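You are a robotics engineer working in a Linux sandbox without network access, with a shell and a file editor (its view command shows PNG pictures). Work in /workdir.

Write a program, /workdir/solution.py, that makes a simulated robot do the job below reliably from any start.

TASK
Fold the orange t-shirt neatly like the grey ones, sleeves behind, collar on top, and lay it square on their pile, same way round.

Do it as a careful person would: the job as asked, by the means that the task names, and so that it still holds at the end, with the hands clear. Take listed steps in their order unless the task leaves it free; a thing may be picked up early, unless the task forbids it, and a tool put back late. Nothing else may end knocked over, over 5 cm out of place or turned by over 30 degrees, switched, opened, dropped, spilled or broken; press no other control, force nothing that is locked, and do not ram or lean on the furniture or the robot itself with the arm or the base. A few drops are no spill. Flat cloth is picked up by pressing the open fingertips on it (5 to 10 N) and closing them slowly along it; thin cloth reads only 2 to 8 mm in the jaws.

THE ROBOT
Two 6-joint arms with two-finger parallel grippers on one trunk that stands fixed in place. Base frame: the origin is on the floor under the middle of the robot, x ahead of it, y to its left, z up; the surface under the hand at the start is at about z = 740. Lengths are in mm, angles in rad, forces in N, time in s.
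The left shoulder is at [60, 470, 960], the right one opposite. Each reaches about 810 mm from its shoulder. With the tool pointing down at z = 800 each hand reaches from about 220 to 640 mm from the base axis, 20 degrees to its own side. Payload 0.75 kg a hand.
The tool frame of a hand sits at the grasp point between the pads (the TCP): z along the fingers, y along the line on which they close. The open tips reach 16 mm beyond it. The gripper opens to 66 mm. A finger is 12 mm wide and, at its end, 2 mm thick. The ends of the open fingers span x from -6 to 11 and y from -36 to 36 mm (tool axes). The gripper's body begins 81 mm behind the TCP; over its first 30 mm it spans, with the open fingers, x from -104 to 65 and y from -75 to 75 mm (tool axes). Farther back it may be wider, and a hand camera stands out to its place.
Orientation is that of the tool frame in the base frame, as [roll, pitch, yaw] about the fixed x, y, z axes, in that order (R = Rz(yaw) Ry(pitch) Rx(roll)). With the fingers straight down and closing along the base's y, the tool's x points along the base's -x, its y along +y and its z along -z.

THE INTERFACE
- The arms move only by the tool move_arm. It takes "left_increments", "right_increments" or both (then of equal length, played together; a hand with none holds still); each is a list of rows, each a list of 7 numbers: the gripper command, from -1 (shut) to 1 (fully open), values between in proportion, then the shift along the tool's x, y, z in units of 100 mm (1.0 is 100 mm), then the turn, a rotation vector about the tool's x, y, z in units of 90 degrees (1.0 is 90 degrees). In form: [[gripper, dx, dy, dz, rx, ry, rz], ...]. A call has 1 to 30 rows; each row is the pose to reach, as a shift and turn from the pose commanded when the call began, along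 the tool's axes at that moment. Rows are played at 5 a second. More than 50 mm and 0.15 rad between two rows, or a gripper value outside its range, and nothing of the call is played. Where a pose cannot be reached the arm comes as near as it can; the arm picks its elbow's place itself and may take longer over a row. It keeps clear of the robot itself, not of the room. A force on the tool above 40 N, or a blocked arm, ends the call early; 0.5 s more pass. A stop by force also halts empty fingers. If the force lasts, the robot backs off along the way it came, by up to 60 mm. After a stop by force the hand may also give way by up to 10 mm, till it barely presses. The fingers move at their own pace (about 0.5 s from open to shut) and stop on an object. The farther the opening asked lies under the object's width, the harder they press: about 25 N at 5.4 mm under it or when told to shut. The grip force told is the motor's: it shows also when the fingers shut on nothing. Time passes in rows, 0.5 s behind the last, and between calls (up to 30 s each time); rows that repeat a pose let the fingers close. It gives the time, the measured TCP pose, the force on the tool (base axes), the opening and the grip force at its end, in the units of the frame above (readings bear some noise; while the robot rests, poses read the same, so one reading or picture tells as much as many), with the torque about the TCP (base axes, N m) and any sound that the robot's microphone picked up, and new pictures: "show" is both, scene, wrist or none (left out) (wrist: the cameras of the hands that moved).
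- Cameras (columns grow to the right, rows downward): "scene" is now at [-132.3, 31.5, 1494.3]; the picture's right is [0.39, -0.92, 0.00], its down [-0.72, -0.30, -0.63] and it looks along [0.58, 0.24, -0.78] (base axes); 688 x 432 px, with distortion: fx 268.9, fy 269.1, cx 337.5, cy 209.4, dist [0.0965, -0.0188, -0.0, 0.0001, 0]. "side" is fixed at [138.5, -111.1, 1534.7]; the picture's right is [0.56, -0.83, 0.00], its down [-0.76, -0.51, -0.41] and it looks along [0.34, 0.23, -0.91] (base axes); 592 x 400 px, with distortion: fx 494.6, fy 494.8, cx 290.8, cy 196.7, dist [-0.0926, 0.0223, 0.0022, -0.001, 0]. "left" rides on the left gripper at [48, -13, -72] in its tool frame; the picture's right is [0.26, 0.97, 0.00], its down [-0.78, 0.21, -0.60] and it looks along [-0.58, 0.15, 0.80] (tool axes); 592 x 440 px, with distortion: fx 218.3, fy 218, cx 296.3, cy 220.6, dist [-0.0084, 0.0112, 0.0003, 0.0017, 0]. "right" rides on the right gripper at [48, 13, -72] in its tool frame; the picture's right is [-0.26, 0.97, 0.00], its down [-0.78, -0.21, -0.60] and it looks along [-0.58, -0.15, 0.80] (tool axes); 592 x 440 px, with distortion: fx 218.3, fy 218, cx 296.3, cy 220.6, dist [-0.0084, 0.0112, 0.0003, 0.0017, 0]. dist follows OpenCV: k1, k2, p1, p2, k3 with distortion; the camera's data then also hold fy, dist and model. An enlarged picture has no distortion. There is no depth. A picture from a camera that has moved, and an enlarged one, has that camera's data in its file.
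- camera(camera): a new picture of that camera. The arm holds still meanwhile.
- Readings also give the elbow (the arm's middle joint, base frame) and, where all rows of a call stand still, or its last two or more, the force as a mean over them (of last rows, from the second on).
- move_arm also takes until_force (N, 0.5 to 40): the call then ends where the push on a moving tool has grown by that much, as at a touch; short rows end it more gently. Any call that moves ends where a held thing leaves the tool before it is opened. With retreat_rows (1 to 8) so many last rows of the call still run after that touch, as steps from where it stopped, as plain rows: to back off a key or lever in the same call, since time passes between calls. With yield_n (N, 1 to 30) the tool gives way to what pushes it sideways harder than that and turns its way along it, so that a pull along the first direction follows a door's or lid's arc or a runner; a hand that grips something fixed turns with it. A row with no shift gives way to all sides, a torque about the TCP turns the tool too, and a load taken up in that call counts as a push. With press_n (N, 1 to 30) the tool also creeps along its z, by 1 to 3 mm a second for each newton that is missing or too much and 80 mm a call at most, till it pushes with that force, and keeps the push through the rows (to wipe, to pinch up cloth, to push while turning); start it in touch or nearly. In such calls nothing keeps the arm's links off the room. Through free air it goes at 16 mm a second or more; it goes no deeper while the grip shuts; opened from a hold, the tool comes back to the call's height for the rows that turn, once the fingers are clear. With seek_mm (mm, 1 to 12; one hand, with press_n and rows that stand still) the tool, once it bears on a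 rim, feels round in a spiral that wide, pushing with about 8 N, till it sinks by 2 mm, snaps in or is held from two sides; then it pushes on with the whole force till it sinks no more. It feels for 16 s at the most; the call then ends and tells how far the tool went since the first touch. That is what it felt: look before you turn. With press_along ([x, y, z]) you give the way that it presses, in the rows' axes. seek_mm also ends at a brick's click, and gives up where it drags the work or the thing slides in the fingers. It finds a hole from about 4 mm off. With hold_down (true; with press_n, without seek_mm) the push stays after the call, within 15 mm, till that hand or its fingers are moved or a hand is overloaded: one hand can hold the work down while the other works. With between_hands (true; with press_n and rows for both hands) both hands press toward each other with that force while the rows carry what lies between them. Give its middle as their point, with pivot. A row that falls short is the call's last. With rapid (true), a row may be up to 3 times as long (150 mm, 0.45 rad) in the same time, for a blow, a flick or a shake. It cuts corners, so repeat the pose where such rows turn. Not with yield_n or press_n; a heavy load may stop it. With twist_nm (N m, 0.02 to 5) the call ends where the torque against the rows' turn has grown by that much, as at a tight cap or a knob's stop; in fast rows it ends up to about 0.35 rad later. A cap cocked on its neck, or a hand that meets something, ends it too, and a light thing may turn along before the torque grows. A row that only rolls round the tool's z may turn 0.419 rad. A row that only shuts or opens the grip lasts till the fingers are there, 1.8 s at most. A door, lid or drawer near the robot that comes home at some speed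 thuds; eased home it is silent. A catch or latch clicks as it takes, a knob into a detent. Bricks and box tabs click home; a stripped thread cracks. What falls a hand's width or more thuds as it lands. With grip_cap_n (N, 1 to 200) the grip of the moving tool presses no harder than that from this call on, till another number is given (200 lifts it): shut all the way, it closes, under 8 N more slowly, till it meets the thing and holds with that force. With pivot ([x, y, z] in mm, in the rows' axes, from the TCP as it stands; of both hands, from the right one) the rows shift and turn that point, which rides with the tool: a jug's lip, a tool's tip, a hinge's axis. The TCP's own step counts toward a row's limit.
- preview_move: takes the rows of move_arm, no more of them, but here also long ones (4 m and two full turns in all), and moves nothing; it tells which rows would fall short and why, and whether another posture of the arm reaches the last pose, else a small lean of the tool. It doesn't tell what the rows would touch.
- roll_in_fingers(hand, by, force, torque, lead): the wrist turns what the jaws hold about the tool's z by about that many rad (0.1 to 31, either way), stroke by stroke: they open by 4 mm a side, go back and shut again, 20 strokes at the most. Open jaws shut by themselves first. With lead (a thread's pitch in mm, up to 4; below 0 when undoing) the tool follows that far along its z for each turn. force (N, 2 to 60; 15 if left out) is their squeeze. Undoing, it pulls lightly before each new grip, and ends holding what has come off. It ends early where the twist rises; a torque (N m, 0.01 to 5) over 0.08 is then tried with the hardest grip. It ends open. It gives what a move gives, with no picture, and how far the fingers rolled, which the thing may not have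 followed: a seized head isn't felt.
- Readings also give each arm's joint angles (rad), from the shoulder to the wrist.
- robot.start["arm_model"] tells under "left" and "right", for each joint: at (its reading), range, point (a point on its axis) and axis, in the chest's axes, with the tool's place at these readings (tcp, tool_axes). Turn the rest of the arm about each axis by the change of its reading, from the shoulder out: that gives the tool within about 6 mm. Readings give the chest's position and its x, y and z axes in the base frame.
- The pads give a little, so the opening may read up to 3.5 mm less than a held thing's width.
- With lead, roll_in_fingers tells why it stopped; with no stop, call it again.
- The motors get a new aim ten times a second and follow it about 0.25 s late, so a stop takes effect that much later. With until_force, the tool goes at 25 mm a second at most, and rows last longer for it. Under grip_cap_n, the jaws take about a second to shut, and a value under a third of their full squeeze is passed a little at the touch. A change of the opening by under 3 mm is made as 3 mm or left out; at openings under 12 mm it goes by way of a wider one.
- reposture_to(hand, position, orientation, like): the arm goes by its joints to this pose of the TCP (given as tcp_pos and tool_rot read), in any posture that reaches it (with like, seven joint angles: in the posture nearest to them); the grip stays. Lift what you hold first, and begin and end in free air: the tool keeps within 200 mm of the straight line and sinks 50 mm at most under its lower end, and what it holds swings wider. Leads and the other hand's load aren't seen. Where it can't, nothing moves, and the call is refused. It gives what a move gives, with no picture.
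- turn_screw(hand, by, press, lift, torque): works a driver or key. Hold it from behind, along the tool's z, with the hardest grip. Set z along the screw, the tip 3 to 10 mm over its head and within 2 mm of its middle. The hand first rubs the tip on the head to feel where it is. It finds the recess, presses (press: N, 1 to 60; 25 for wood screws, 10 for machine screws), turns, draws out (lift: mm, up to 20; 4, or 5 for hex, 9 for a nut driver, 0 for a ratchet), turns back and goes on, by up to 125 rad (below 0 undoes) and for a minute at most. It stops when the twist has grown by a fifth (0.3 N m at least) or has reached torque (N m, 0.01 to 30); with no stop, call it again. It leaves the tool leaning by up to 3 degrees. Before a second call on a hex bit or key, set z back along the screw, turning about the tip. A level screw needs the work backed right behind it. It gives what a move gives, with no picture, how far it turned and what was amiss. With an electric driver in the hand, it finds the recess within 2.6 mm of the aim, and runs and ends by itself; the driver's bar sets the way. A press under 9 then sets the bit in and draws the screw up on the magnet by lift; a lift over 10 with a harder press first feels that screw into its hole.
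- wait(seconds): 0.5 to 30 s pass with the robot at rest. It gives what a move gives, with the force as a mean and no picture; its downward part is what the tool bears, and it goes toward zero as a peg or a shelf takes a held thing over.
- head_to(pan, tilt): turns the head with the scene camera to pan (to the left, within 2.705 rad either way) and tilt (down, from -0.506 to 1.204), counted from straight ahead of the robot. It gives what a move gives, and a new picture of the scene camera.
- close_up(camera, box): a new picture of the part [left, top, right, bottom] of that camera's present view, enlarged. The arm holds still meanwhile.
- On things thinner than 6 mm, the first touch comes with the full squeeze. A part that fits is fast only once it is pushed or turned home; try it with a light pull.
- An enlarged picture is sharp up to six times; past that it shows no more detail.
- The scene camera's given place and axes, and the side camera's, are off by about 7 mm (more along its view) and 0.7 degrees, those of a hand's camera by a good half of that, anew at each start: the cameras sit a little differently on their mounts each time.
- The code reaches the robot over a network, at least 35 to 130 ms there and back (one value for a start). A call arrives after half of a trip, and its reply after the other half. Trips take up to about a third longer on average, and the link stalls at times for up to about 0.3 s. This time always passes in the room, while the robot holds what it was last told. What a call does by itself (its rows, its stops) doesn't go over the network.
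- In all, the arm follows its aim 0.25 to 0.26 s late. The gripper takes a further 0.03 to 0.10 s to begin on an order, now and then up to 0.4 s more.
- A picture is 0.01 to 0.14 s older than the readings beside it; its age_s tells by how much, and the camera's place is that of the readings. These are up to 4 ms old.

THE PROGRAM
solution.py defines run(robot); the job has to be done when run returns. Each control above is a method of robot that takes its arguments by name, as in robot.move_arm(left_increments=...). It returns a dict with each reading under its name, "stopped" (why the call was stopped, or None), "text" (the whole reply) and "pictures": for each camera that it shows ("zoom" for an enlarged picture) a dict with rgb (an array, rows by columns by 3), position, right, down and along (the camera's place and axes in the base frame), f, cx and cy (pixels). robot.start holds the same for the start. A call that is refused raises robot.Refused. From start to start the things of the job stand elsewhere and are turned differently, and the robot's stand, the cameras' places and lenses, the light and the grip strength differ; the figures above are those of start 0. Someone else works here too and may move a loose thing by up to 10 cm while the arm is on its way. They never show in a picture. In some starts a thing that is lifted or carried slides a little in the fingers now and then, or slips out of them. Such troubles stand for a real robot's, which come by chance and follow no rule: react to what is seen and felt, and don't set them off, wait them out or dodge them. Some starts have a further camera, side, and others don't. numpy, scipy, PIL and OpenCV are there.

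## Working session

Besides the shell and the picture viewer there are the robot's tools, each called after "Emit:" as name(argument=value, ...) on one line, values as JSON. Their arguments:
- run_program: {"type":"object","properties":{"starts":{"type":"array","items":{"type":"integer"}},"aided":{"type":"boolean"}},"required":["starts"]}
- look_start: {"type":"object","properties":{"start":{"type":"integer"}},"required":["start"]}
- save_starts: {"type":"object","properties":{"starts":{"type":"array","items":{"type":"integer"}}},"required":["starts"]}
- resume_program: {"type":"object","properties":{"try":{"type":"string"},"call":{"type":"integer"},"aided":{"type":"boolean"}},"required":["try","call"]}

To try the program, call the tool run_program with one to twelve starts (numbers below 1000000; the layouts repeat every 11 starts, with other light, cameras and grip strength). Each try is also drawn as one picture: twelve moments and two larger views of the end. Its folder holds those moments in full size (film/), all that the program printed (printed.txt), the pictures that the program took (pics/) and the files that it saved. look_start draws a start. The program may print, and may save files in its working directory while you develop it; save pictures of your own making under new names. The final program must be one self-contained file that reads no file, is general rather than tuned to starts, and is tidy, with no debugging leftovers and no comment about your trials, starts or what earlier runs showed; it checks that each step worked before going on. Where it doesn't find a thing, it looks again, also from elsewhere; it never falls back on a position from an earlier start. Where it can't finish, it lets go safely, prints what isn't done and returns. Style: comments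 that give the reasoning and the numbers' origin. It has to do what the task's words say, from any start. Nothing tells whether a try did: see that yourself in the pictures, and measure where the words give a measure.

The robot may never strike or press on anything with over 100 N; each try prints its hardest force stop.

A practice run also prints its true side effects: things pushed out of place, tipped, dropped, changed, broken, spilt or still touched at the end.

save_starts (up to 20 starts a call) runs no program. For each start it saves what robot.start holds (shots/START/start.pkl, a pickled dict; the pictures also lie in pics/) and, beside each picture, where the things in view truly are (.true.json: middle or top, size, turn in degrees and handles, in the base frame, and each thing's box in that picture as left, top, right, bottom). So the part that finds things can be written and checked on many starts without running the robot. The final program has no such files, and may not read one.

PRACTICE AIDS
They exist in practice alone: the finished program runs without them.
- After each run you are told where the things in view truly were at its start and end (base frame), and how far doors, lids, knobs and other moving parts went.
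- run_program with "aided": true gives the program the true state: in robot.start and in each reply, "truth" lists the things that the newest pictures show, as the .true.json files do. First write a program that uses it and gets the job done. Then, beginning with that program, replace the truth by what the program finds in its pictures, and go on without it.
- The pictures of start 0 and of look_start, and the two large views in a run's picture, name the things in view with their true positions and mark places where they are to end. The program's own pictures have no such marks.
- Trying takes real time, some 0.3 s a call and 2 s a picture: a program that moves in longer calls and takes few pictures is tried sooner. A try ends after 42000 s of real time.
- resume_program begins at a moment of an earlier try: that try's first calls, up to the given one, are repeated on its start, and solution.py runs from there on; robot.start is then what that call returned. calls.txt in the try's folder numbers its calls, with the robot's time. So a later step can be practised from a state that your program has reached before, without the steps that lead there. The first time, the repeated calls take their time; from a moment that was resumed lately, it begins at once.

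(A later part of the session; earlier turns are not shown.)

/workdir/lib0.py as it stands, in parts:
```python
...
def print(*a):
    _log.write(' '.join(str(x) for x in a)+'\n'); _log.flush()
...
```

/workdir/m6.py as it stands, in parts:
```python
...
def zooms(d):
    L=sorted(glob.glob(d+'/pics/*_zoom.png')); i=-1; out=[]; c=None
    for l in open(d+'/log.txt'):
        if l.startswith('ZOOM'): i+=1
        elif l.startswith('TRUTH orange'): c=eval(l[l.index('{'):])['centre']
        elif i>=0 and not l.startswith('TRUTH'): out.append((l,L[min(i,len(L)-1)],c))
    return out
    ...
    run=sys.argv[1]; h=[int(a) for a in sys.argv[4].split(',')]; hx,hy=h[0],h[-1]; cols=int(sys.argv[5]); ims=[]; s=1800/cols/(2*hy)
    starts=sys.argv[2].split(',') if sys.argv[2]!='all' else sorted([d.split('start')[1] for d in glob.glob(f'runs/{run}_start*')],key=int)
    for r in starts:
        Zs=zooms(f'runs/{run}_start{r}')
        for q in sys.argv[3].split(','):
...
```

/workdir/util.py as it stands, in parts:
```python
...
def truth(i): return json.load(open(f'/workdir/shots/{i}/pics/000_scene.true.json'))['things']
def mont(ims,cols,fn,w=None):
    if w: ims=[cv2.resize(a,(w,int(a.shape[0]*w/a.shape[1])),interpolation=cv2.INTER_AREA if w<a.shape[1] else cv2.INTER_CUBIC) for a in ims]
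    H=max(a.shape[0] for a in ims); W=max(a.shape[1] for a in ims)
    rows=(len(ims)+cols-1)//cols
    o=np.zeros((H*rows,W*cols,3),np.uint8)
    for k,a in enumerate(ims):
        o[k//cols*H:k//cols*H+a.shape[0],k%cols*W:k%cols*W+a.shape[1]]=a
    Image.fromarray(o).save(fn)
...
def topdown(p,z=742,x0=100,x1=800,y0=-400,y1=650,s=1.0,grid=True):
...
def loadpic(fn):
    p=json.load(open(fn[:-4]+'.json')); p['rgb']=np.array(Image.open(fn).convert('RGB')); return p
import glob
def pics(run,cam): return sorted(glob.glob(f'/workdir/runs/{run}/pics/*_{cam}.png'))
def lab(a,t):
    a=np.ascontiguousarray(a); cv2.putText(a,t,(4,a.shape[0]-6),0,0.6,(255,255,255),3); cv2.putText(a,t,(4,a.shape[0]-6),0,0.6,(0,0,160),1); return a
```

View /workdir/runs/014_start124/film.png

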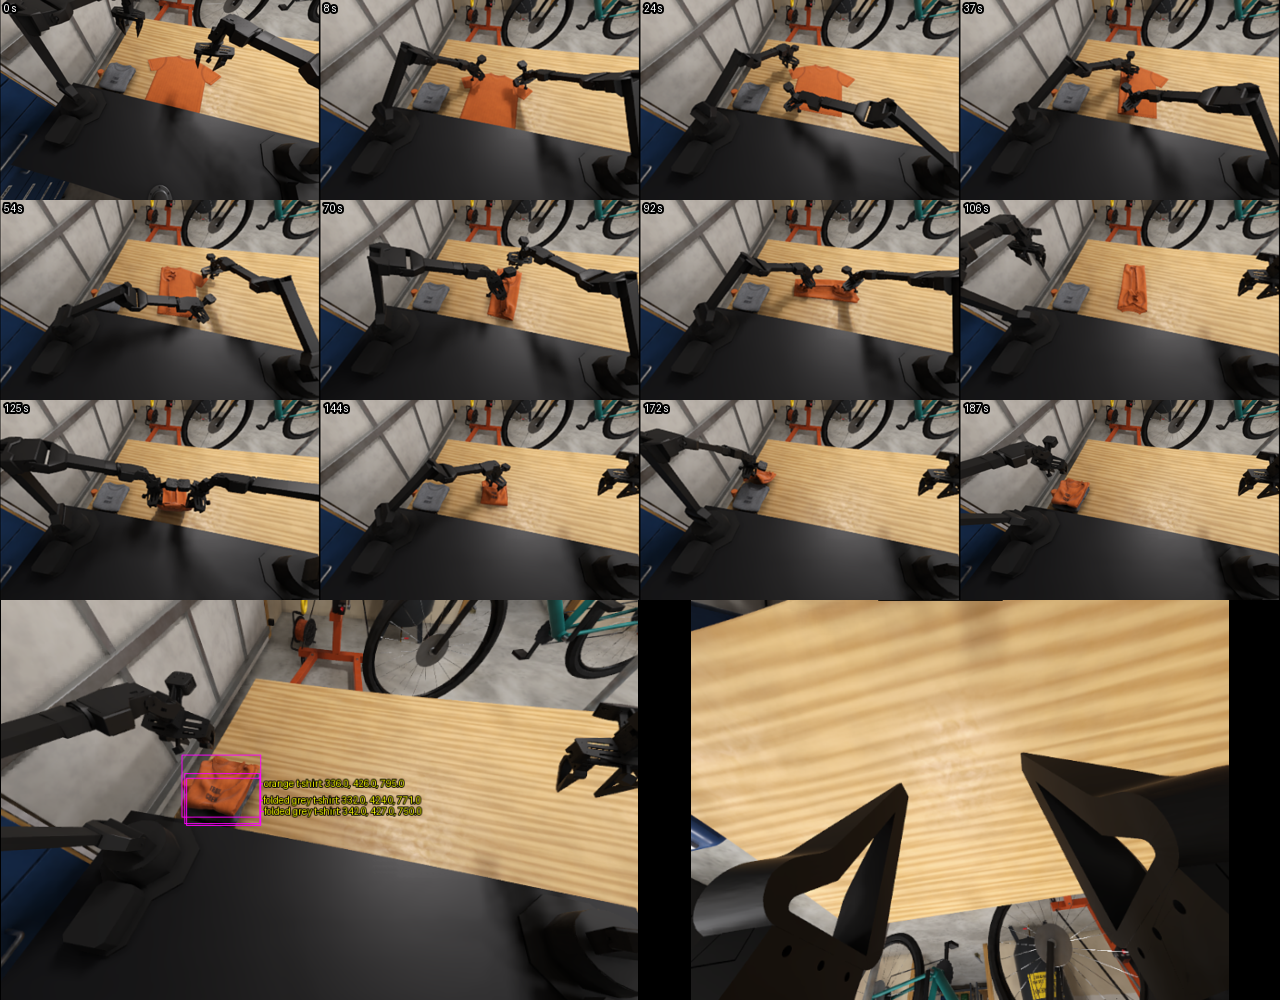

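```bash
cd /workdir && cat > fin.py <<'EOF'
"""fin.py RUN starts|all out : final views (left 'over' camera and scene zoom rectified at z=800, pile outline drawn on the scene view)"""
import sys,re
from util import *
run=sys.argv[1]
starts=sys.argv[2].split(',') if sys.argv[2]!='all' else sorted([d.split('start')[1] for d in glob.glob(f'runs/{run}_start*')],key=int)
ims=[]; cols=int(sys.argv[4]) if len(sys.argv)>4 else 4
for r in starts:
    d=f'runs/{run}_start{r}'
    T=[l for l in open(d+'/log.txt') if l.startswith('TRUTH folded')][-2:]
    G=[eval(l[l.index('{'):]) for l in T]; g=max(G,key=lambda a:a['centre'][2]); x,y=g['centre'][:2]
    s=1800/cols/320
    for cam in ('left','zoom'):
        p=loadpic(sorted(glob.glob(d+f'/pics/*_{cam}.png'))[-1 if cam=='left' else -2])
        a=topdown(p,z=800,x0=x-160,x1=x+180,y0=y-160,y1=y+160,s=s,grid=False)
        a=np.clip(a.astype(float)*200/np.percentile(a,97),0,255).astype(np.uint8)
        ims.append(lab(a,r+' '+cam))
mont(ims,cols,sys.argv[3])
EOF
python3 fin.py 014 124,126,129,131 /tmp/a.png
```

```text
(no output)
```

View /tmp/a.png

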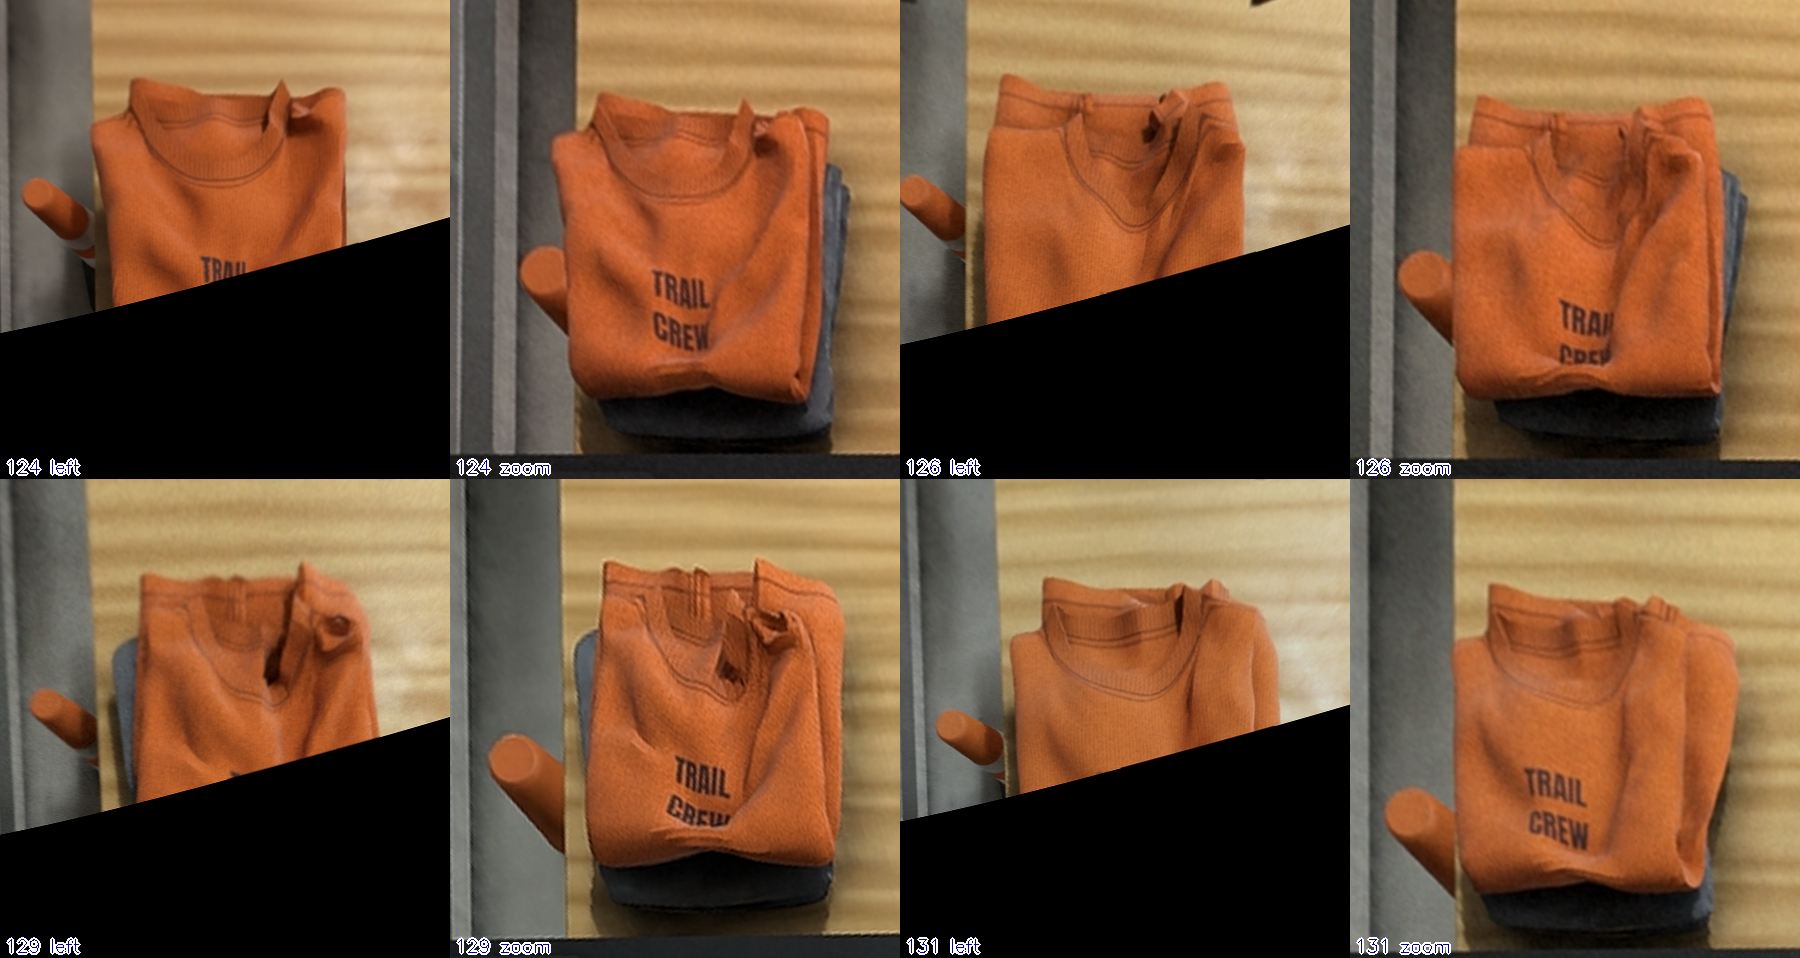

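```bash
cd /workdir && python3 m6.py 014 124,126,129,131 'packet:0:750,lifted:0:800,laid:0:765,pulled:0:765,packet:1:760' 240,150 10 /tmp/a.png; grep -A40 "^axis" runs/014_start126/log.txt | grep -v TRUTH | cut -c1-200
```

```text
axis F(298,10,8.0) 198 177
above    t=113.8 l p=[326.3  75.  776.4] e=[9.3 6.7 3.5] tilt=22 F=[-0.2  5.6  2.6] w=63.0 ff=0.0
above    t=113.8 r p=[345.  -46.7 779.5] e=[12.7 -6.   6.6] tilt=23 F=[ 0.9 -5.3  2.6] w=63.0 ff=0.0
ZOOM
   changed 0
   offset left [-2.  3.  0.] 0.992 11558
   offset right [ 7. 15.  0.] 0.986 12628
level    t=115.8 l p=[330.3  85.8 770.3] e=[20.9 18.6 -0.5] tilt=22 F=[ 1.  15.7  1.2] w=63.0 ff=0.1
level    t=115.8 r p=[355.4 -38.6 773.9] e=[ 23.7 -16.6   5. ] tilt=22 F=[  1.5 -16.9   3.9] w=63.0 ff=0.1
press    t=117.4 l p=[332.4  82.3 748.3] e=[23.  15.1  5.1] tilt=23 F=[-2.4 17.2 10.3] w=63.0 ff=0.1
press    t=117.4 r p=[356.9 -38.4 752.1] e=[ 25.1 -16.4  10.8] tilt=23 F=[ -2.1 -19.5  15.9] w=62.4 ff=0.3
trim     t=118.5 r p=[357.  -38.5 752.1] e=[ 25.2 -16.5   6.8] tilt=23 F=[ -1.2 -18.   13.9] w=62.4 ff=0.7
trim     t=119.7 r p=[356.7 -38.7 752.2] e=[ 25.  -16.7   2.9] tilt=23 F=[  0.8 -15.    8.2] w=62.2 ff=0.0
   offset left [-2.  3.  0.] 0.994 9357
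   miss left [-17.6 -10.7   0. ]
   offset right [11. 11.  0.] 0.983 10963
   miss right [-13.4   9.1   0. ]
hop      t=121.3 l p=[329.   84.2 762.8] e=[37.2 27.6 -0.4] tilt=22 F=[ 0.2 23.1  3.7] w=63.0 ff=0.0
hop      t=121.3 r p=[356.2 -42.9 767.7] e=[ 37.9 -30.   -1.6] tilt=21 F=[  2.5 -22.9   1.1] w=62.2 ff=0.0
press    t=122.9 l p=[328.9  81.9 747. ] e=[37.2 25.4  3.8] tilt=22 F=[-1.5 25.2 10. ] w=63.0 ff=0.1
press    t=122.9 r p=[357.  -43.1 751.8] e=[ 38.7 -30.1   2.5] tilt=22 F=[ -0.7 -26.7  10.8] w=62.4 ff=0.8
trim     t=124.0 r p=[357.  -43.1 751.8] e=[ 38.7 -30.1   0.5] tilt=22 F=[ -0.7 -25.8  11.8] w=62.4 ff=1.0
trim     t=125.2 r p=[357.  -43.2 751.9] e=[ 38.7 -30.2  -2.1] tilt=22 F=[ -1.2 -26.6   8.5] w=62.4 ff=0.3
   offset left [-3.  2.  0.] 0.996 9442
   miss left [-14.9 -11.4   0. ]
   offset right [ 9. 11.  0.] 0.984 10822
   miss right [-15.6  13.6   0. ]
pinch    t=128.3 l p=[351.9  91.2 763. ] e=[ 26.5  30.  -15.4] tilt=20 F=[ 2.7 17.3 -4.2] w=3.4 ff=24.1
pinch    t=128.3 r p=[381.  -42.1 768.8] e=[ 29.  -33.9 -20.5] tilt=20 F=[ -0.7 -18.4  -5.4] w=4.5 ff=33.1
   grasp 72.94932443404028 back -73.64742460185751 hem 248.78779079024673 [544.3  44.8 741. ] [array([74.3, 64.2]), array([ 71.6, -70.6])]
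lift     t=131.0 l p=[216.8  64.2 869.2] e=[ 2.4 -1.3 -6.8] tilt=21 F=[ 2.5 -5.1 -2.7] w=3.4 ff=23.6
lift     t=131.0 r p=[244. -59. 869.] e=[ 1.5  0.4 -7. ] tilt=22 F=[ 3.6  6.1 -3.3] w=4.5 ff=32.7
ZOOM
lifted
peel     t=133.0 l p=[357.9  87.4 876.1] e=[0.7 1.7 0.1] tilt=24 F=[-3.9  3.6  0.4] w=3.4 ff=23.3
```

View /tmp/a.png

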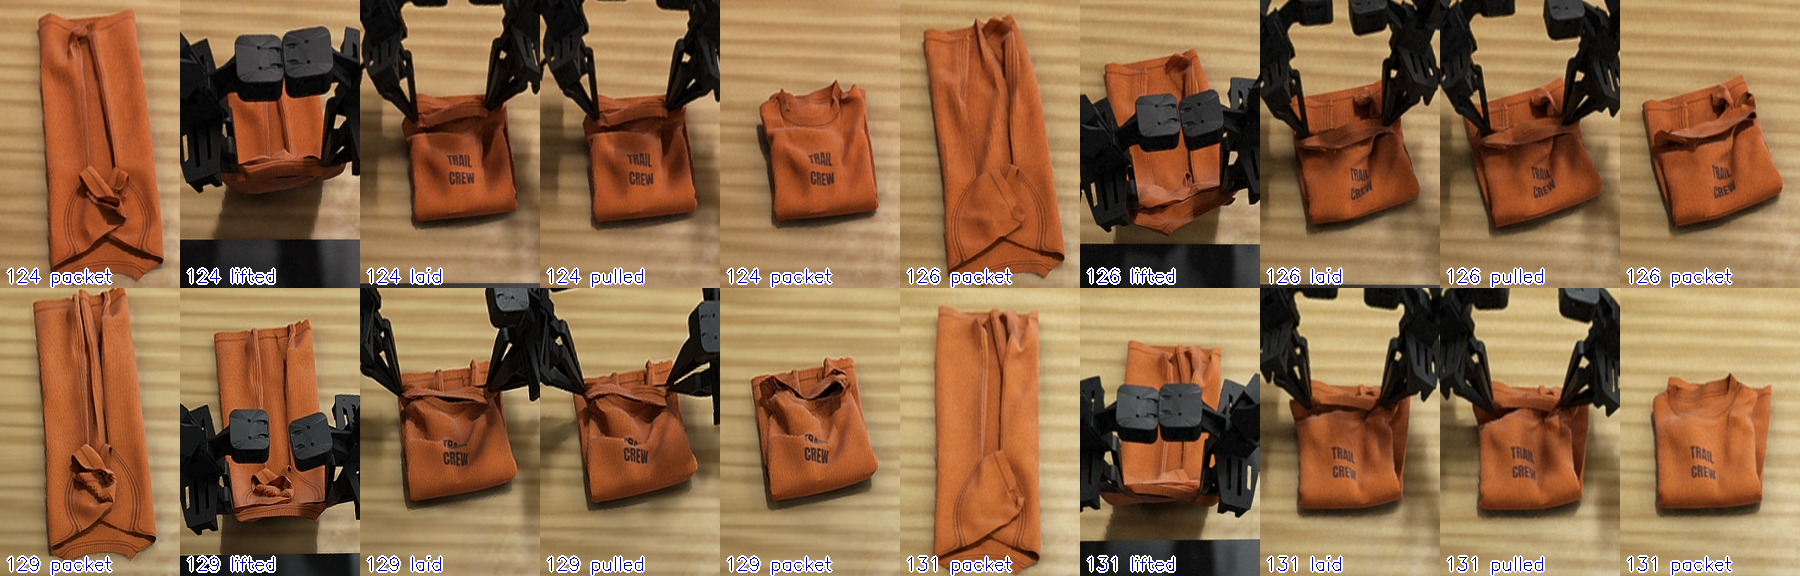

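```bash
cd /workdir && for s in 123 124 128 129 131 132; do echo "== $s"; grep -A60 "^axis" runs/014_start$s/log.txt | grep -E "^(press|pinch|lift|peel|lay |rest)" | cut -c1-130 | awk '!seen[$1 $3]++' ; done | head -90; ls *.py; for v in v1 v2 v3 v4; do echo "--- $v"; grep -n "def " $v.py | tail -16 | cut -c1-70 | tr '\n' ';'; echo; done
```

```text
== 123
press    t=117.2 l p=[299.7  88.9 748.3] e=[ 1.3 -4.   5.8] tilt=23 F=[ 0.9 -1.   2.3] w=57.0 ff=0.1
press    t=117.2 r p=[324.1 -46.9 746.5] e=[0.7 1.  4.8] tilt=22 F=[-1.7 -2.3  4.5] w=57.0 ff=0.2
pinch    t=125.2 l p=[326.   95.1 767.3] e=[-3.3 -0.7 -6.5] tilt=22 F=[ 1.1 -2.8 -4.6] w=6.6 ff=8.6
pinch    t=125.2 r p=[349.8 -45.7 766.4] e=[ -4.5  -0.6 -10.7] tilt=22 F=[ 2.4  3.5 -4. ] w=4.1 ff=32.7
lift     t=127.6 l p=[234.6  82.1 837.3] e=[ 2.9 -1.  -3.7] tilt=22 F=[ 3.  -5.4 -2.9] w=6.6 ff=8.2
lift     t=127.6 r p=[257.2 -54.4 834.5] e=[ 1.  -1.1 -6.5] tilt=21 F=[ 3.6  6.5 -2.8] w=4.1 ff=33.5
lifted
peel     t=130.4 l p=[471.9 104.2 843.2] e=[-1.5 -1.7  2.2] tilt=24 F=[-8.1  5.3  0.9] w=6.6 ff=8.1
peel     t=130.4 r p=[500.3 -28.6 842.4] e=[-1.6  1.6  1.4] tilt=26 F=[-10.5  -7.4   0.1] w=4.1 ff=33.2
peeled
lay      t=132.4 l p=[534.7 108.6 772.6] e=[-1.5 -3.2  1.6] tilt=30 F=[-0.7 -0.3  1.4] w=6.5 ff=7.6
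lay      t=132.4 r p=[561.3 -21.  772.5] e=[-3.4  3.3  1.5] tilt=41 F=[-9.8 -5.2  2.9] w=4.1 ff=33.0
rest     t=134.2 l p=[567.  113.  772.9] e=[-2.2 -2.2  1.9] tilt=32 F=[-10.6   4.6   3.2] w=6.5 ff=7.8
rest     t=134.2 r p=[593.3 -17.1 772.4] e=[-4.4  3.8  1.4] tilt=49 F=[-9.9 -5.6  3.1] w=4.1 ff=33.6
== 124
press    t=114.9 l p=[320.4  84.1 746.2] e=[4.8 1.1 2.5] tilt=23 F=[ 0.1 -0.1  2.4] w=55.9 ff=0.0
press    t=114.9 r p=[327.  -33.5 747.6] e=[1.2 1.5 5.5] tilt=23 F=[-1.5 -2.   2.8] w=56.8 ff=0.0
pinch    t=122.4 l p=[345.6  88.7 766.9] e=[-0.9  2.9 -8.3] tilt=21 F=[ 2.4 -3.8 -4.1] w=3.9 ff=33.1
pinch    t=122.4 r p=[354.9 -32.  764.6] e=[-1.8  0.3 -8.4] tilt=22 F=[ 2.1  4.6 -4.4] w=4.1 ff=33.4
lift     t=125.5 l p=[237.9  79.8 910.9] e=[  2.4   3.4 -10.1] tilt=21 F=[ 0.7 -1.7 -3.2] w=3.9 ff=32.9
lift     t=125.5 r p=[241.3 -39.3 915.6] e=[-0.2  1.9 -5.4] tilt=22 F=[ 1.8  5.8 -1. ] w=4.1 ff=33.1
lifted
peel     t=127.5 l p=[343.5  89.2 918.1] e=[ 0.1  3.3 -2.9] tilt=23 F=[-5.5  4.  -1.4] w=3.9 ff=33.3
peel     t=127.5 r p=[353.9 -31.2 923.8] e=[-1.3 -0.   2.8] tilt=24 F=[-4.8 -4.  -1.6] w=4.1 ff=32.7
peeled
lay      t=130.8 l p=[476.7  99.  771.3] e=[-1.2  1.1  0.3] tilt=29 F=[-9.9  4.8  2. ] w=3.9 ff=32.5
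lay      t=130.8 r p=[488.8 -15.8 775.4] e=[-0.8  3.3  4.4] tilt=32 F=[-10.4  -5.9   1.7] w=4.1 ff=33.1
rest     t=132.9 l p=[501.9  94.9 772.6] e=[-1.1 -1.4  1.6] tilt=29 F=[-11.1   5.8   1.4] w=3.9 ff=33.5
rest     t=132.9 r p=[512.3 -17.7 774.7] e=[-2.4  3.2  3.7] tilt=34 F=[-7.8 -4.9  2.1] w=4.1 ff=33.1
== 128
press    t=132.5 l p=[314.3  88.6 752.2] e=[ 0.5 -0.1  8.9] tilt=22 F=[-6.4 11.5 20.5] w=57.4 ff=2.7
press    t=132.5 r p=[328.6 -44.6 746.7] e=[-0.5  1.6  4.1] tilt=23 F=[-1.8 -2.3  3.9] w=57.1 ff=0.1
pinch    t=140.5 l p=[341.   91.8 776.1] e=[-3.7  0.8 -7.7] tilt=22 F=[ 0.4 -2.3 -3.9] w=2.0 ff=32.9
pinch    t=140.5 r p=[354.2 -44.4 767.2] e=[ -5.8  -0.6 -11.2] tilt=22 F=[ 0.2  1.3 -3.7] w=4.0 ff=33.0
lift     t=143.1 l p=[228.8  80.2 872.8] e=[ 1.9 -1.7 -3.2] tilt=22 F=[ 3.5 -5.9 -2.7] w=2.0 ff=33.0
lift     t=143.1 r p=[243.5 -49.2 869.7] e=[ 2.1  2.1 -6.3] tilt=21 F=[ 3.   5.5 -2.8] w=4.0 ff=32.2
lifted
peel     t=145.6 l p=[422.7  98.1 876.6] e=[-1.8  0.8  0.6] tilt=28 F=[-6.7  4.7  0.7] w=2.0 ff=32.4
peel     t=145.6 r p=[436.5 -35.7 876.4] e=[-0.8  0.3  0.4] tilt=28 F=[-7.8 -6.6 -1. ] w=4.0 ff=33.0
peeled
lay      t=148.1 l p=[517.7 101.5 776.8] e=[-1.  -3.2  5.8] tilt=40 F=[-15.4   6.2   3.5] w=2.0 ff=32.8
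lay      t=148.1 r p=[526.5 -23.7 773.3] e=[-5.   5.   2.3] tilt=45 F=[-10.4  -5.3   4.7] w=4.0 ff=33.0
rest     t=150.1 l p=[564.1 106.8 777.5] e=[-0.9 -2.2  6.5] tilt=43 F=[-12.2   4.8   4.2] w=2.0 ff=33.6
rest     t=150.1 r p=[568.3 -20.2 776.2] e=[-9.6  4.1  5.2] tilt=55 F=[2.1 1.2 2.4] w=4.0 ff=32.7
== 129
press    t=126.4 l p=[305.8  96.3 747.8] e=[ 2.4 -2.8  4.6] tilt=23 F=[ 0.7 -0.6  2.9] w=53.0 ff=0.1
press    t=126.4 r p=[320.7 -55.6 750.3] e=[-0.   1.1  7.9] tilt=23 F=[-5.8 -9.5 13.4] w=53.8 ff=1.5
pinch    t=130.8 l p=[331.4 101.4 768.9] e=[-0.8 -0.4 -6.5] tilt=22 F=[ 2.6 -4.7 -4.3] w=2.5 ff=27.0
pinch    t=130.8 r p=[345.  -56.6 771.8] e=[ -4.6  -2.6 -10.2] tilt=21 F=[ 0.9  1.1 -3.6] w=5.1 ff=2.7
lift     t=132.9 l p=[244.3  90.8 836.8] e=[ 0.8  0.4 -4.2] tilt=21 F=[ 3.2 -6.1 -3.1] w=2.5 ff=27.1
lift     t=132.9 r p=[260.6 -60.2 836.4] e=[ 2.4  1.4 -4.6] tilt=22 F=[ 4.2  5.9 -3.9] w=5.1 ff=3.6
lifted
peel     t=135.9 l p=[502.8 114.3 843. ] e=[-0.3  0.2  2. ] tilt=24 F=[-8.4  4.4  0.3] w=2.5 ff=27.2
peel     t=135.9 r p=[523.6 -36.4 840.5] e=[-1.9  0.7 -0.5] tilt=29 F=[-11.9  -6.8   0.4] w=5.1 ff=2.7
peeled
lay      t=137.7 l p=[559.1 118.5 779.3] e=[ 0.4 -0.7  0.3] tilt=31 F=[-11.9   5.    1.9] w=2.5 ff=26.8
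lay      t=137.7 r p=[578.5 -27.7 778.8] e=[-2.6  4.3 -0.2] tilt=43 F=[-12.1  -6.3   2.9] w=5.3 ff=3.6
rest     t=139.6 l p=[606.  119.4 781.8] e=[-0.8 -3.3  2.8] tilt=36 F=[-1.  -0.8  2.3] w=2.5 ff=26.7
rest     t=139.6 r p=[621.5 -26.  782.2] e=[-7.8  2.4  3.2] tilt=55 F=[-2.9 -1.2  3. ] w=5.1 ff=4.2
== 131
press    t=114.6 l p=[310.2  96.8 748.1] e=[ 4.8 -2.4  6.2] tilt=23 F=[1.1 0.1 3.9] w=56.6 ff=0.1
press    t=114.6 r p=[307.2 -29.9 745. ] e=[0.5 1.3 3.6] tilt=23 F=[-1.4 -2.2  2.7] w=56.6 ff=0.1
pinch    t=121.6 l p=[332.1 100.1 769.7] e=[-4.3  0.9 -8.9] tilt=22 F=[ 0.9 -1.8 -3.4] w=4.5 ff=25.2
pinch    t=121.6 r p=[333.  -31.5 762.2] e=[-4.7 -0.3 -9.1] tilt=22 F=[ 1.4  4.1 -4. ] w=4.0 ff=25.3
lift     t=124.3 l p=[236.   96.2 873. ] e=[ 4.8 -0.7 -3. ] tilt=22 F=[ 3.8 -3.5 -2.2] w=4.5 ff=25.1
lift     t=124.3 r p=[232.9 -29.7 869.2] e=[ 4.  -0.2 -6.8] tilt=22 F=[ 4.3  4.6 -2.9] w=3.9 ff=24.9
lifted
peel     t=127.2 l p=[423.3  97.4 878. ] e=[-2.5  0.5  2. ] tilt=24 F=[-5.4  3.6 -0.2] w=4.5 ff=24.8
peel     t=127.2 r p=[428.1 -27.9 878.1] e=[-4.   1.5  2.1] tilt=24 F=[-7.4 -6.6 -0.2] w=3.9 ff=24.9
peeled
lay      t=129.9 l p=[517.8  94.3 773.4] e=[-2.4 -2.7  2.4] tilt=30 F=[-11.6   6.1   1.3] w=4.5 ff=24.5
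lay      t=129.9 r p=[522.9 -26.  773.1] e=[-3.7  3.5  2.1] tilt=35 F=[-11.7  -6.8   1.9] w=3.9 ff=24.6
rest     t=132.2 l p=[556.3  96.6 769.5] e=[-1.2 -2.9 -1.5] tilt=32 F=[ 6.4 -2.8 -0.3] w=4.5 ff=24.9
rest     t=132.2 r p=[560.1 -21.1 774.9] e=[-3.7  5.8  3.9] tilt=42 F=[-4.4 -2.4  2.6] w=3.9 ff=25.0
== 132
press    t=125.7 l p=[309.7  62.7 745.6] e=[ 4.1 -0.9  3.9] tilt=23 F=[-0.2  0.1  3.5] w=56.8 ff=0.1
press    t=125.7 r p=[335.8 -60.  747.7] e=[1.4 2.1 5.4] tilt=23 F=[-0.8 -1.1  2.5] w=57.0 ff=0.0
pinch    t=132.9 l p=[335.5  71.9 767.7] e=[-0.5  2.6 -8.4] tilt=22 F=[ 2.5 -3.6 -3.8] w=4.4 ff=32.5
pinch    t=132.9 r p=[360.8 -56.  765. ] e=[-4.1  0.4 -7.6] tilt=22 F=[ 2.1  3.5 -4.1] w=6.1 ff=3.6
lift     t=135.4 l p=[218.8  45.7 869.4] e=[ 2.7  0.7 -6.6] tilt=21 F=[ 1.8 -4.8 -2.4] w=4.4 ff=31.9
lift     t=135.4 r p=[245.3 -75.8 873.1] e=[ 3.3  1.6 -2.9] tilt=22 F=[ 4.1  6.  -2.7] w=6.1 ff=4.2
lifted
peel     t=137.7 l p=[384.3  78.8 877.1] e=[1.2 2.3 1.1] tilt=23 F=[-4.4  4.1  0.7] w=4.4 ff=31.9
peel     t=137.7 r p=[411.3 -47.4 877.1] e=[ 0.2 -1.9  1.1] tilt=24 F=[-6.4 -5.4  0. ] w=6.1 ff=4.0
peeled
lay      t=140.1 l p=[483.5  95.7 765.6] e=[0.4 0.5 2.6] tilt=29 F=[-7.8  4.5  1.3] w=4.4 ff=32.0
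lay      t=140.1 r p=[510.1 -25.1 765.3] e=[-0.9  1.7  2.3] tilt=33 F=[-4.4 -2.3  1.7] w=6.1 ff=4.6
rest     t=141.9 l p=[512.2  98.  765.9] e=[ 0.3 -1.8  2.9] tilt=29 F=[-9.7  5.9  0.5] w=4.4 ff=32.4
rest     t=141.9 r p=[539.4 -18.6 763.9] e=[-0.4  3.7  0.9] tilt=38 F=[-10.7  -6.6   2.2] w=6.3 ff=4.0
exp.py
fake.py
fake3.py
fake4.py
fake5.py
fin.py
lib0.py
m1.py
m2.py
m3.py
m4.py
m5.py
m6.py
solution.py
t1.py
t2.py
t3.py
t4.py
t5.py
util.py
v2.py
v3.py
v4.py
v5.py
x1.py
x2.py
x9.py
--- v1

--- v2
175:def look(b,z=3):;181:def press(b,T,force):;187:def land(b,spec,force=8,thick=0,r=60,redo=True,base=0):;217:def pinch(b,spec,thick=0,force=8):;226:def release(b,sweep,w=22,up=1):;232:def rise(b,hs):;234:def slide(b,F,F2):;247:def side(b,W,W2,s,V):;258:    def o(h,p,t0=0): return lean(h,p,ori(yaw[h],t0,s*80) if h==ha ;273:def ends(b,W,width,dp,w,thick):;283:def half(b,W,L,width,V):;298:def flip(b,W,L,width,V):;302:    def at(h,x,z,f):;315:def shove(b,P,P2,turn,V,base=0):;322:def onto(b,W,L,width,Pf,V):;342:def run(robot):;
--- v3
374:    def look(self, height=3):;378:    def debug(self, cams=()):  #DBG;384:    def land(self, spots, force, thick=0, base=0, radius=60, exact;403:        def miss(hand):;419:    def pinch(self, grips, thick=0):;448:    def find_shirt(self):;458:    def slide(self, shirt, goal):;480:    def corner(self, near, out):;487:    def fold_side(self, shirt, goal, side):;525:    def turn_strip(self, strip, goal, side):;530:        def pose(hand, share, spread=0):;555:    def fold_over(self, strip, goal):;597:    def shove(self, packet, goal, base=0):;609:    def draw_onto(self, packet, pile):;631:def lift_for(reach, free, friction=0.5):;654:def run(robot):;
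--- v4
401:    def look(self, height=3):;407:    def debug(self, name, cams=()):  #DBG;413:    def land(self, spots, force, thick=0, radius=60, exact=True, c;433:        def miss(hand):;450:    def pinch(self, grips, thick=0, least=0.4):;480:    def find_shirt(self, first):;491:    def slide(self, shirt, goal):;508:    def corner(self, near, out):;515:    def fold_side(self, shirt, goal, side):;550:    def turn_strip(self, strip, goal):;555:        def pose(hand, share, spread=0):;576:    def fold_over(self, strip, goal):;611:    def carry_onto(self, packet, pile):;618:        def way(across, height, tilt):;637:def lift_for(reach, free, friction=0.5):;660:def run(robot):;grep: v1.py: No such file or directory
```

```bash
cd /workdir && python3 m6.py 014 123,124,126,128,129,131,132 'strip:0:748,strip:1:748' 250,130 7 /tmp/a.png; grep -E "^(turn|trim|press|strip)" runs/014_start126/log.txt | sed -n '/^strip/,$p' | head -40 | cut -c1-140
```

```text
strip F(487,-49,-4.2) 440x194
press    t=89.1 l p=[372.  -41.1 741.6] e=[ 3.5 -0.9  4.3] tilt=15 F=[-0.  -0.3  2.3] w=0.0 ff=25.7
press    t=89.1 r p=[622.  -56.  753.7] e=[ 6.9  3.4 18. ] tilt=33 F=[-7.7 -6.2 11.2] w=0.0 ff=25.5
trim     t=90.3 l p=[372.7 -42.2 740.7] e=[ 4.2 -2.   8.2] tilt=16 F=[-2.2  3.5  7.2] w=0.0 ff=26.1
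turn     t=92.4 l p=[384.2   3.9 741.6] e=[ -3.6 -12.9   8. ] tilt=16 F=[ 2.2 -7.5  7.5] w=0.0 ff=25.7
turn     t=92.4 r p=[ 602.2 -104.2  751.1] e=[ 1.7 17.8 14.1] tilt=20 F=[5.8 6.3 8.2] w=0.0 ff=25.6
turn     t=94.2 l p=[433.6  50.7 742.2] e=[-1.3 -6.7  7.9] tilt=16 F=[-4.2  2.5  6.8] w=0.0 ff=25.2
turn     t=94.2 r p=[ 562.1 -157.6  750.7] e=[ 6.5  9.1 13. ] tilt=17 F=[7.7 5.1 8.7] w=0.0 ff=25.8
turn     t=95.9 l p=[495.5  65.3 742.8] e=[-0.8 -6.8  8.2] tilt=16 F=[-6.6  4.6  7.3] w=0.0 ff=25.5
turn     t=95.9 r p=[ 508.  -181.5  751. ] e=[12.9  1.3 13. ] tilt=17 F=[7.5 2.8 8.5] w=0.0 ff=25.6
turn     t=97.7 l p=[554.6  62.3 742.7] e=[-2.9 -9.1  8.3] tilt=17 F=[-8.6  5.6  7.1] w=0.0 ff=25.6
turn     t=97.7 r p=[ 451.9 -154.3  750.5] e=[17.2 -2.  12.8] tilt=17 F=[ 5.5 -0.2 11. ] w=0.0 ff=25.3
turn     t=100.2 l p=[605.7  60.7 743. ] e=[ 1.2 -5.3  9. ] tilt=28 F=[-1.   0.2  4.5] w=0.0 ff=24.8
turn     t=100.2 r p=[405.1 -74.3 750.1] e=[15.1 -2.4 13.3] tilt=17 F=[-1.9 -6.9 10.8] w=0.0 ff=25.5
trim     t=101.4 l p=[606.9  60.  742.6] e=[ 2.4 -6.  11.8] tilt=29 F=[ 0.8 -1.3  6.6] w=0.0 ff=26.1
turn     t=103.9 l p=[633.4  43.8 741.8] e=[ 6.8 -0.9 12. ] tilt=39 F=[-4.1  3.5  7.5] w=0.0 ff=25.4
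turn     t=103.9 r p=[386.7  25.4 749.2] e=[14.1 -0.6 13.5] tilt=16 F=[-2.8 -8.2 10.8] w=0.0 ff=25.3
strip F(520,37,-171.9) 447x187
press    t=117.4 l p=[332.4  82.3 748.3] e=[23.  15.1  5.1] tilt=23 F=[-2.4 17.2 10.3] w=63.0 ff=0.1
press    t=117.4 r p=[356.9 -38.4 752.1] e=[ 25.1 -16.4  10.8] tilt=23 F=[ -2.1 -19.5  15.9] w=62.4 ff=0.3
trim     t=118.5 r p=[357.  -38.5 752.1] e=[ 25.2 -16.5   6.8] tilt=23 F=[ -1.2 -18.   13.9] w=62.4 ff=0.7
trim     t=119.7 r p=[356.7 -38.7 752.2] e=[ 25.  -16.7   2.9] tilt=23 F=[  0.8 -15.    8.2] w=62.2 ff=0.0
press    t=122.9 l p=[328.9  81.9 747. ] e=[37.2 25.4  3.8] tilt=22 F=[-1.5 25.2 10. ] w=63.0 ff=0.1
press    t=122.9 r p=[357.  -43.1 751.8] e=[ 38.7 -30.1   2.5] tilt=22 F=[ -0.7 -26.7  10.8] w=62.4 ff=0.8
trim     t=124.0 r p=[357.  -43.1 751.8] e=[ 38.7 -30.1   0.5] tilt=22 F=[ -0.7 -25.8  11.8] w=62.4 ff=1.0
trim     t=125.2 r p=[357.  -43.2 751.9] e=[ 38.7 -30.2  -2.1] tilt=22 F=[ -1.2 -26.6   8.5] w=62.4 ff=0.3
press    t=150.3 l p=[482.6  29.6 747.5] e=[ 4.6 -1.8  7.5] tilt=10 F=[-2.3  2.3  5.2] w=65.8 ff=0.0
press    t=168.3 l p=[520.1 397.7 749.2] e=[ 2.2 -3.3  3.6] tilt=10 F=[ 1.1 -0.1  2.2] w=65.8 ff=0.2
trim     t=169.4 l p=[520.2 397.8 746.4] e=[ 2.3 -3.2  4.9] tilt=10 F=[ 0.1 -0.3  5.9] w=65.8 ff=0.0
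```

View /tmp/a.png

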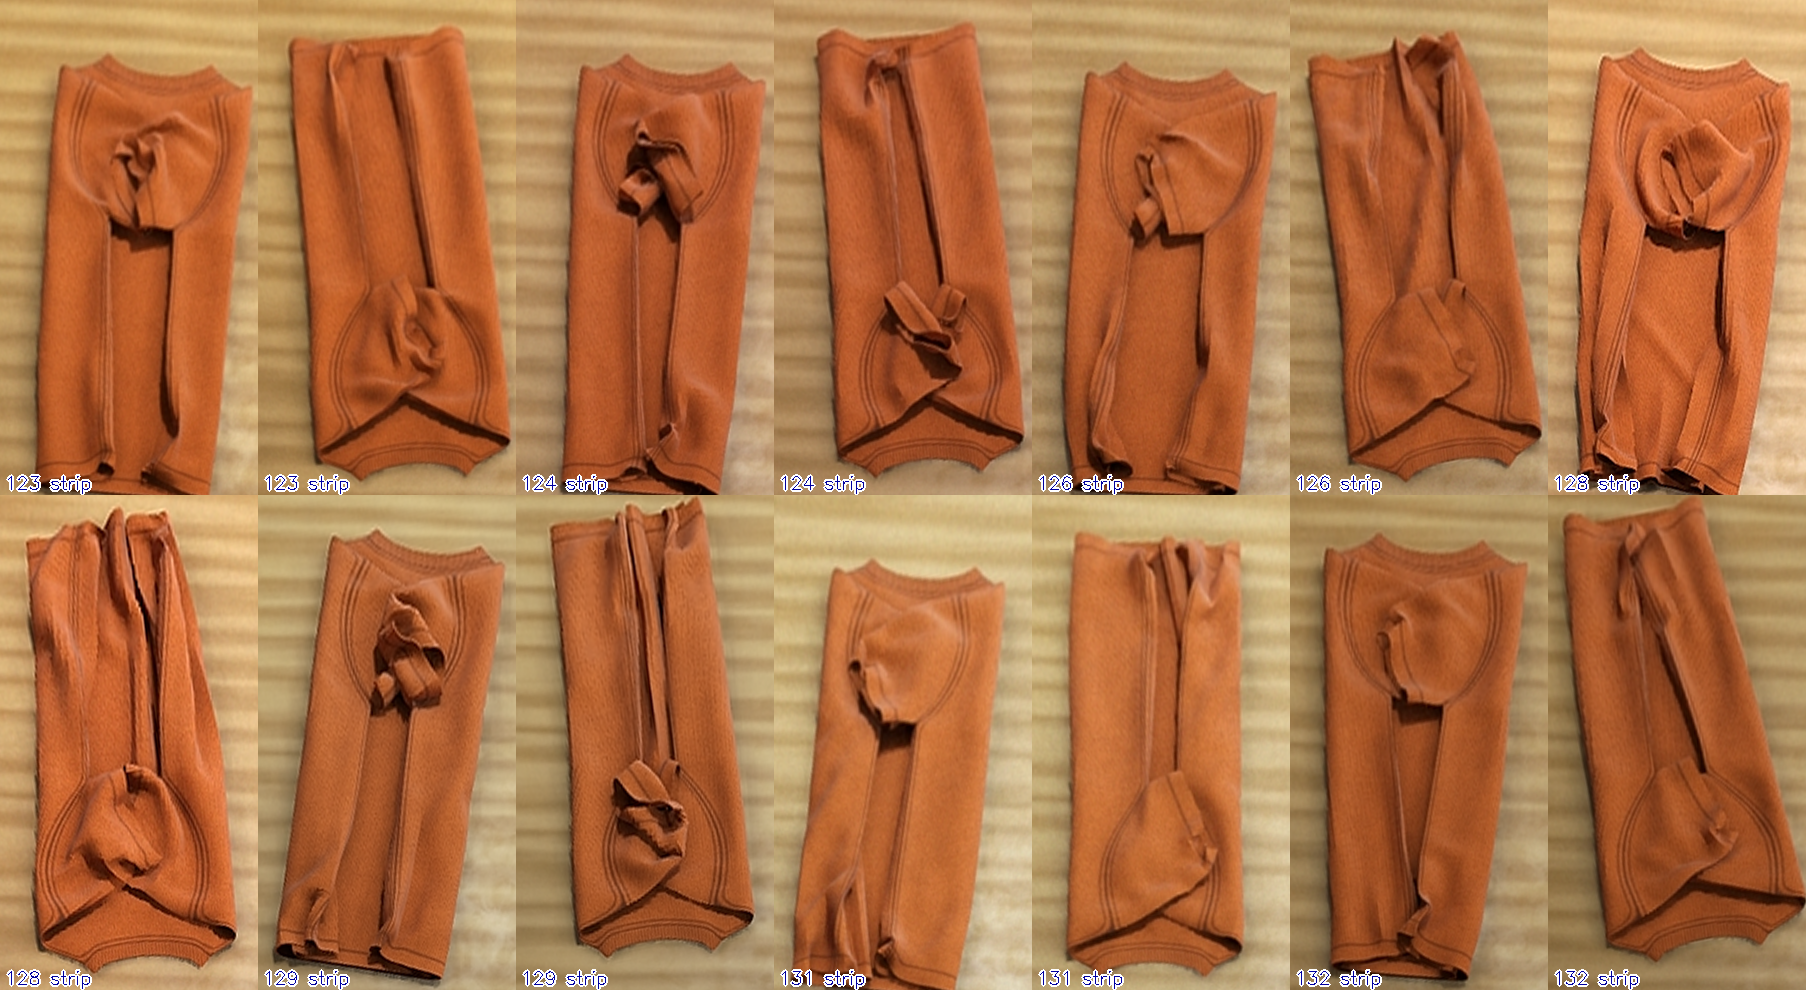

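```bash
cd /workdir && python3 - <<'EOF'
from util import *
for i in range(11):
    t=[a for a in truth(i) if a['name'].startswith('orange')][0]; oc=np.array(t['own_corners'])
    h=oc[:2,:2]; c=oc[2:,:2]; d=c.mean(0)-h.mean(0)
    print(i, h.mean(0), round(np.degrees(np.arctan2(d[1],d[0])),1), [ (g['centre'],g.get('yaw')) for g in truth(i) if g['name'].startswith('folded')])
EOF
for s in 124 126 129 131; do grep "TRUTH" runs/014_start$s/log.txt | tail -3 | cut -c1-330; done; cat fake5.py
```

```text
0 [211.5  45. ] -2.3 [([369.0, 414.0, 771.0], -87.0), ([380.0, 419.0, 750.0], -90.0)]
1 [206.   39.5] 5.7 [([364.0, 461.0, 771.0], -87.0), ([375.0, 467.0, 750.0], -90.0)]
2 [214.  -52.5] 3.2 [([362.0, 358.0, 771.0], -88.0), ([373.0, 363.0, 750.0], -90.0)]
3 [197.   41.5] -2.4 [([332.0, 424.0, 771.0], -89.0), ([342.0, 427.0, 750.0], -92.0)]
4 [186.5  33.5] 1.2 [([373.0, 429.0, 771.0], -87.0), ([384.0, 435.0, 750.0], -90.0)]
5 [197.  45.] -3.6 [([336.0, 409.0, 771.0], -91.0), ([346.0, 411.0, 750.0], -94.0)]
6 [212.5  86.5] -2.9 [([385.0, 475.0, 771.0], -89.0), ([395.0, 479.0, 750.0], -91.0)]
7 [186.5 -20.5] -0.8 [([342.0, 379.0, 771.0], -87.0), ([352.0, 384.0, 750.0], -90.0)]
8 [223.5 -35.5] -0.4 [([345.0, 372.0, 771.0], -86.0), ([357.0, 378.0, 750.0], -89.0)]
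9 [255.  70.] 2.5 [([361.0, 460.0, 771.0], -86.0), ([374.0, 466.0, 750.0], -89.0)]
10 [208.5  -7.5] -1.2 [([335.0, 375.0, 771.0], -89.0), ([345.0, 379.0, 750.0], -91.0)]
TRUTH orange t-sh {'centre': [336.0, 426.0, 795.0], 'corners': [[236.0, 352.0, 793.0], [442.0, 333.0, 786.0], [453.0, 497.0, 784.0], [240.0, 503.0, 788.0]], 'top_z': 820.0, 'own_corners': [[434.0, 429.0, 795.0], [434.0, 403.0, 790.0], [366.0, 415.0, 786.0], [354.0, 489.0, 790.0]], 'neck': [434.0, 432.0, 800.0]}
TRUTH folded grey {'centre': [332.0, 424.0, 771.0], 'yaw': -89.0}
TRUTH folded grey {'centre': [342.0, 427.0, 750.0], 'yaw': -92.0}
TRUTH orange t-sh {'centre': [334.0, 412.0, 795.0], 'corners': [[241.0, 497.0, 802.0], [244.0, 319.0, 804.0], [463.0, 332.0, 787.0], [463.0, 500.0, 782.0]], 'top_z': 826.0, 'own_corners': [[447.0, 442.0, 790.0], [435.0, 388.0, 799.0], [330.0, 440.0, 797.0], [343.0, 422.0, 787.0]], 'neck': [418.0, 396.0, 787.0]}
TRUTH folded grey {'centre': [336.0, 409.0, 771.0], 'yaw': -91.0}
TRUTH folded grey {'centre': [346.0, 410.0, 750.0], 'yaw': -94.0}
TRUTH orange t-sh {'centre': [341.0, 357.0, 795.0], 'corners': [[246.0, 274.0, 797.0], [462.0, 276.0, 767.0], [471.0, 439.0, 784.0], [251.0, 440.0, 793.0]], 'top_z': 828.0, 'own_corners': [[455.0, 367.0, 795.0], [457.0, 319.0, 794.0], [359.0, 378.0, 804.0], [324.0, 369.0, 794.0]], 'neck': [425.0, 348.0, 792.0]}
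TRUTH folded grey {'centre': [345.0, 372.0, 771.0], 'yaw': -86.0}
TRUTH folded grey {'centre': [357.0, 378.0, 750.0], 'yaw': -89.0}
TRUTH orange t-sh {'centre': [335.0, 373.0, 795.0], 'corners': [[238.0, 293.0, 805.0], [442.0, 275.0, 766.0], [461.0, 439.0, 794.0], [241.0, 453.0, 788.0]], 'top_z': 819.0, 'own_corners': [[437.0, 365.0, 793.0], [446.0, 309.0, 792.0], [341.0, 414.0, 801.0], [365.0, 381.0, 790.0]], 'neck': [426.0, 380.0, 802.0]}
TRUTH folded grey {'centre': [335.0, 375.0, 771.0], 'yaw': -89.0}
TRUTH folded grey {'centre': [345.0, 379.0, 750.0], 'yaw': -91.0}
"""dry run of the motion code: ideal arms, a drawn outline instead of pictures"""
import sys,os,importlib,numpy as np
os.chdir('/workdir/tmp'); sys.path.insert(0,'/workdir')
from fake import Fake
from util import truth,loadpic,pics
M=importlib.import_module(sys.argv[1])
zoom=loadpic(pics('008_start10','zoom')[0])
Fake.close_up=lambda s,**k: dict(s.st,pictures={'zoom':zoom},truth=[])
def rect(F,L,W):
    c=[(-L/2,-W/2),(L/2,-W/2),(L/2,W/2),(-L/2,W/2)]
    return np.array([F(*(np.array(a)+(np.array(b)-a)*t))[:2] for a,b in zip(c,c[1:]+c[:1]) for t in np.arange(0,1,.005)])
def pat(F,lim=999): return np.array([F(u,min(v,lim))[:2] for u,v in M.PATTERN])
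S={}
def find(s,pic,h):
    s.raw=s.pic=zoom; s.outline=S['o']; return s.outline
M.Eyes.find=find; M.Eyes.offset=lambda s,*a:np.zeros(3); M.Eyes.has_moved=lambda *a:False; M.Eyes.fingertip=lambda s,e:e
def after(name,f,before=None):
    g=getattr(M.Job,name)
    def h(s,*a):
        g(s,*a); S['o']=f(s,*a)
    setattr(M.Job,name,h)
after('slide',lambda s:pat(s.shirt))
after('fold_side',lambda s,side:pat(s.shirt,92) if side>0 else rect(M.Frame(s.shirt(225,0),s.shirt.heading),448,180))
after('turn_strip',lambda s:rect(M.Frame(s.shirt.origin,s.shirt.heading+4),448,180))
after('fold_over',lambda s:rect(M.Frame((440,-10),3),226,184))
after('shift',lambda s:rect(M.Frame(s.pile(290,4),5),226,184))
after('draw_onto',lambda s:rect(M.Frame(s.pile(3,4),5),226,184))
for i in map(int,sys.argv[2].split(',')):
    T=truth(i); pile=M.Frame(T[1]['centre'],T[1]['yaw']+90); M.fit_pile=lambda p:pile
    S['o']=pat(M.Frame(np.mean(T[0]['own_corners'][:2],0),3))
    out=[]; M.note=lambda *a:out.append(' '.join(map(str,a)))
    r=Fake(i); M.run(r); print(i,round(r.st['t']),[o[:90] for o in out if any(k in o for k in('STEEP','CUT','grasp','GIVEUP','INTERR'))])
    if len(sys.argv)>3: print('\n'.join(o[:100] for o in out if not o.startswith(('ZOOM','aside','park'))))
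```

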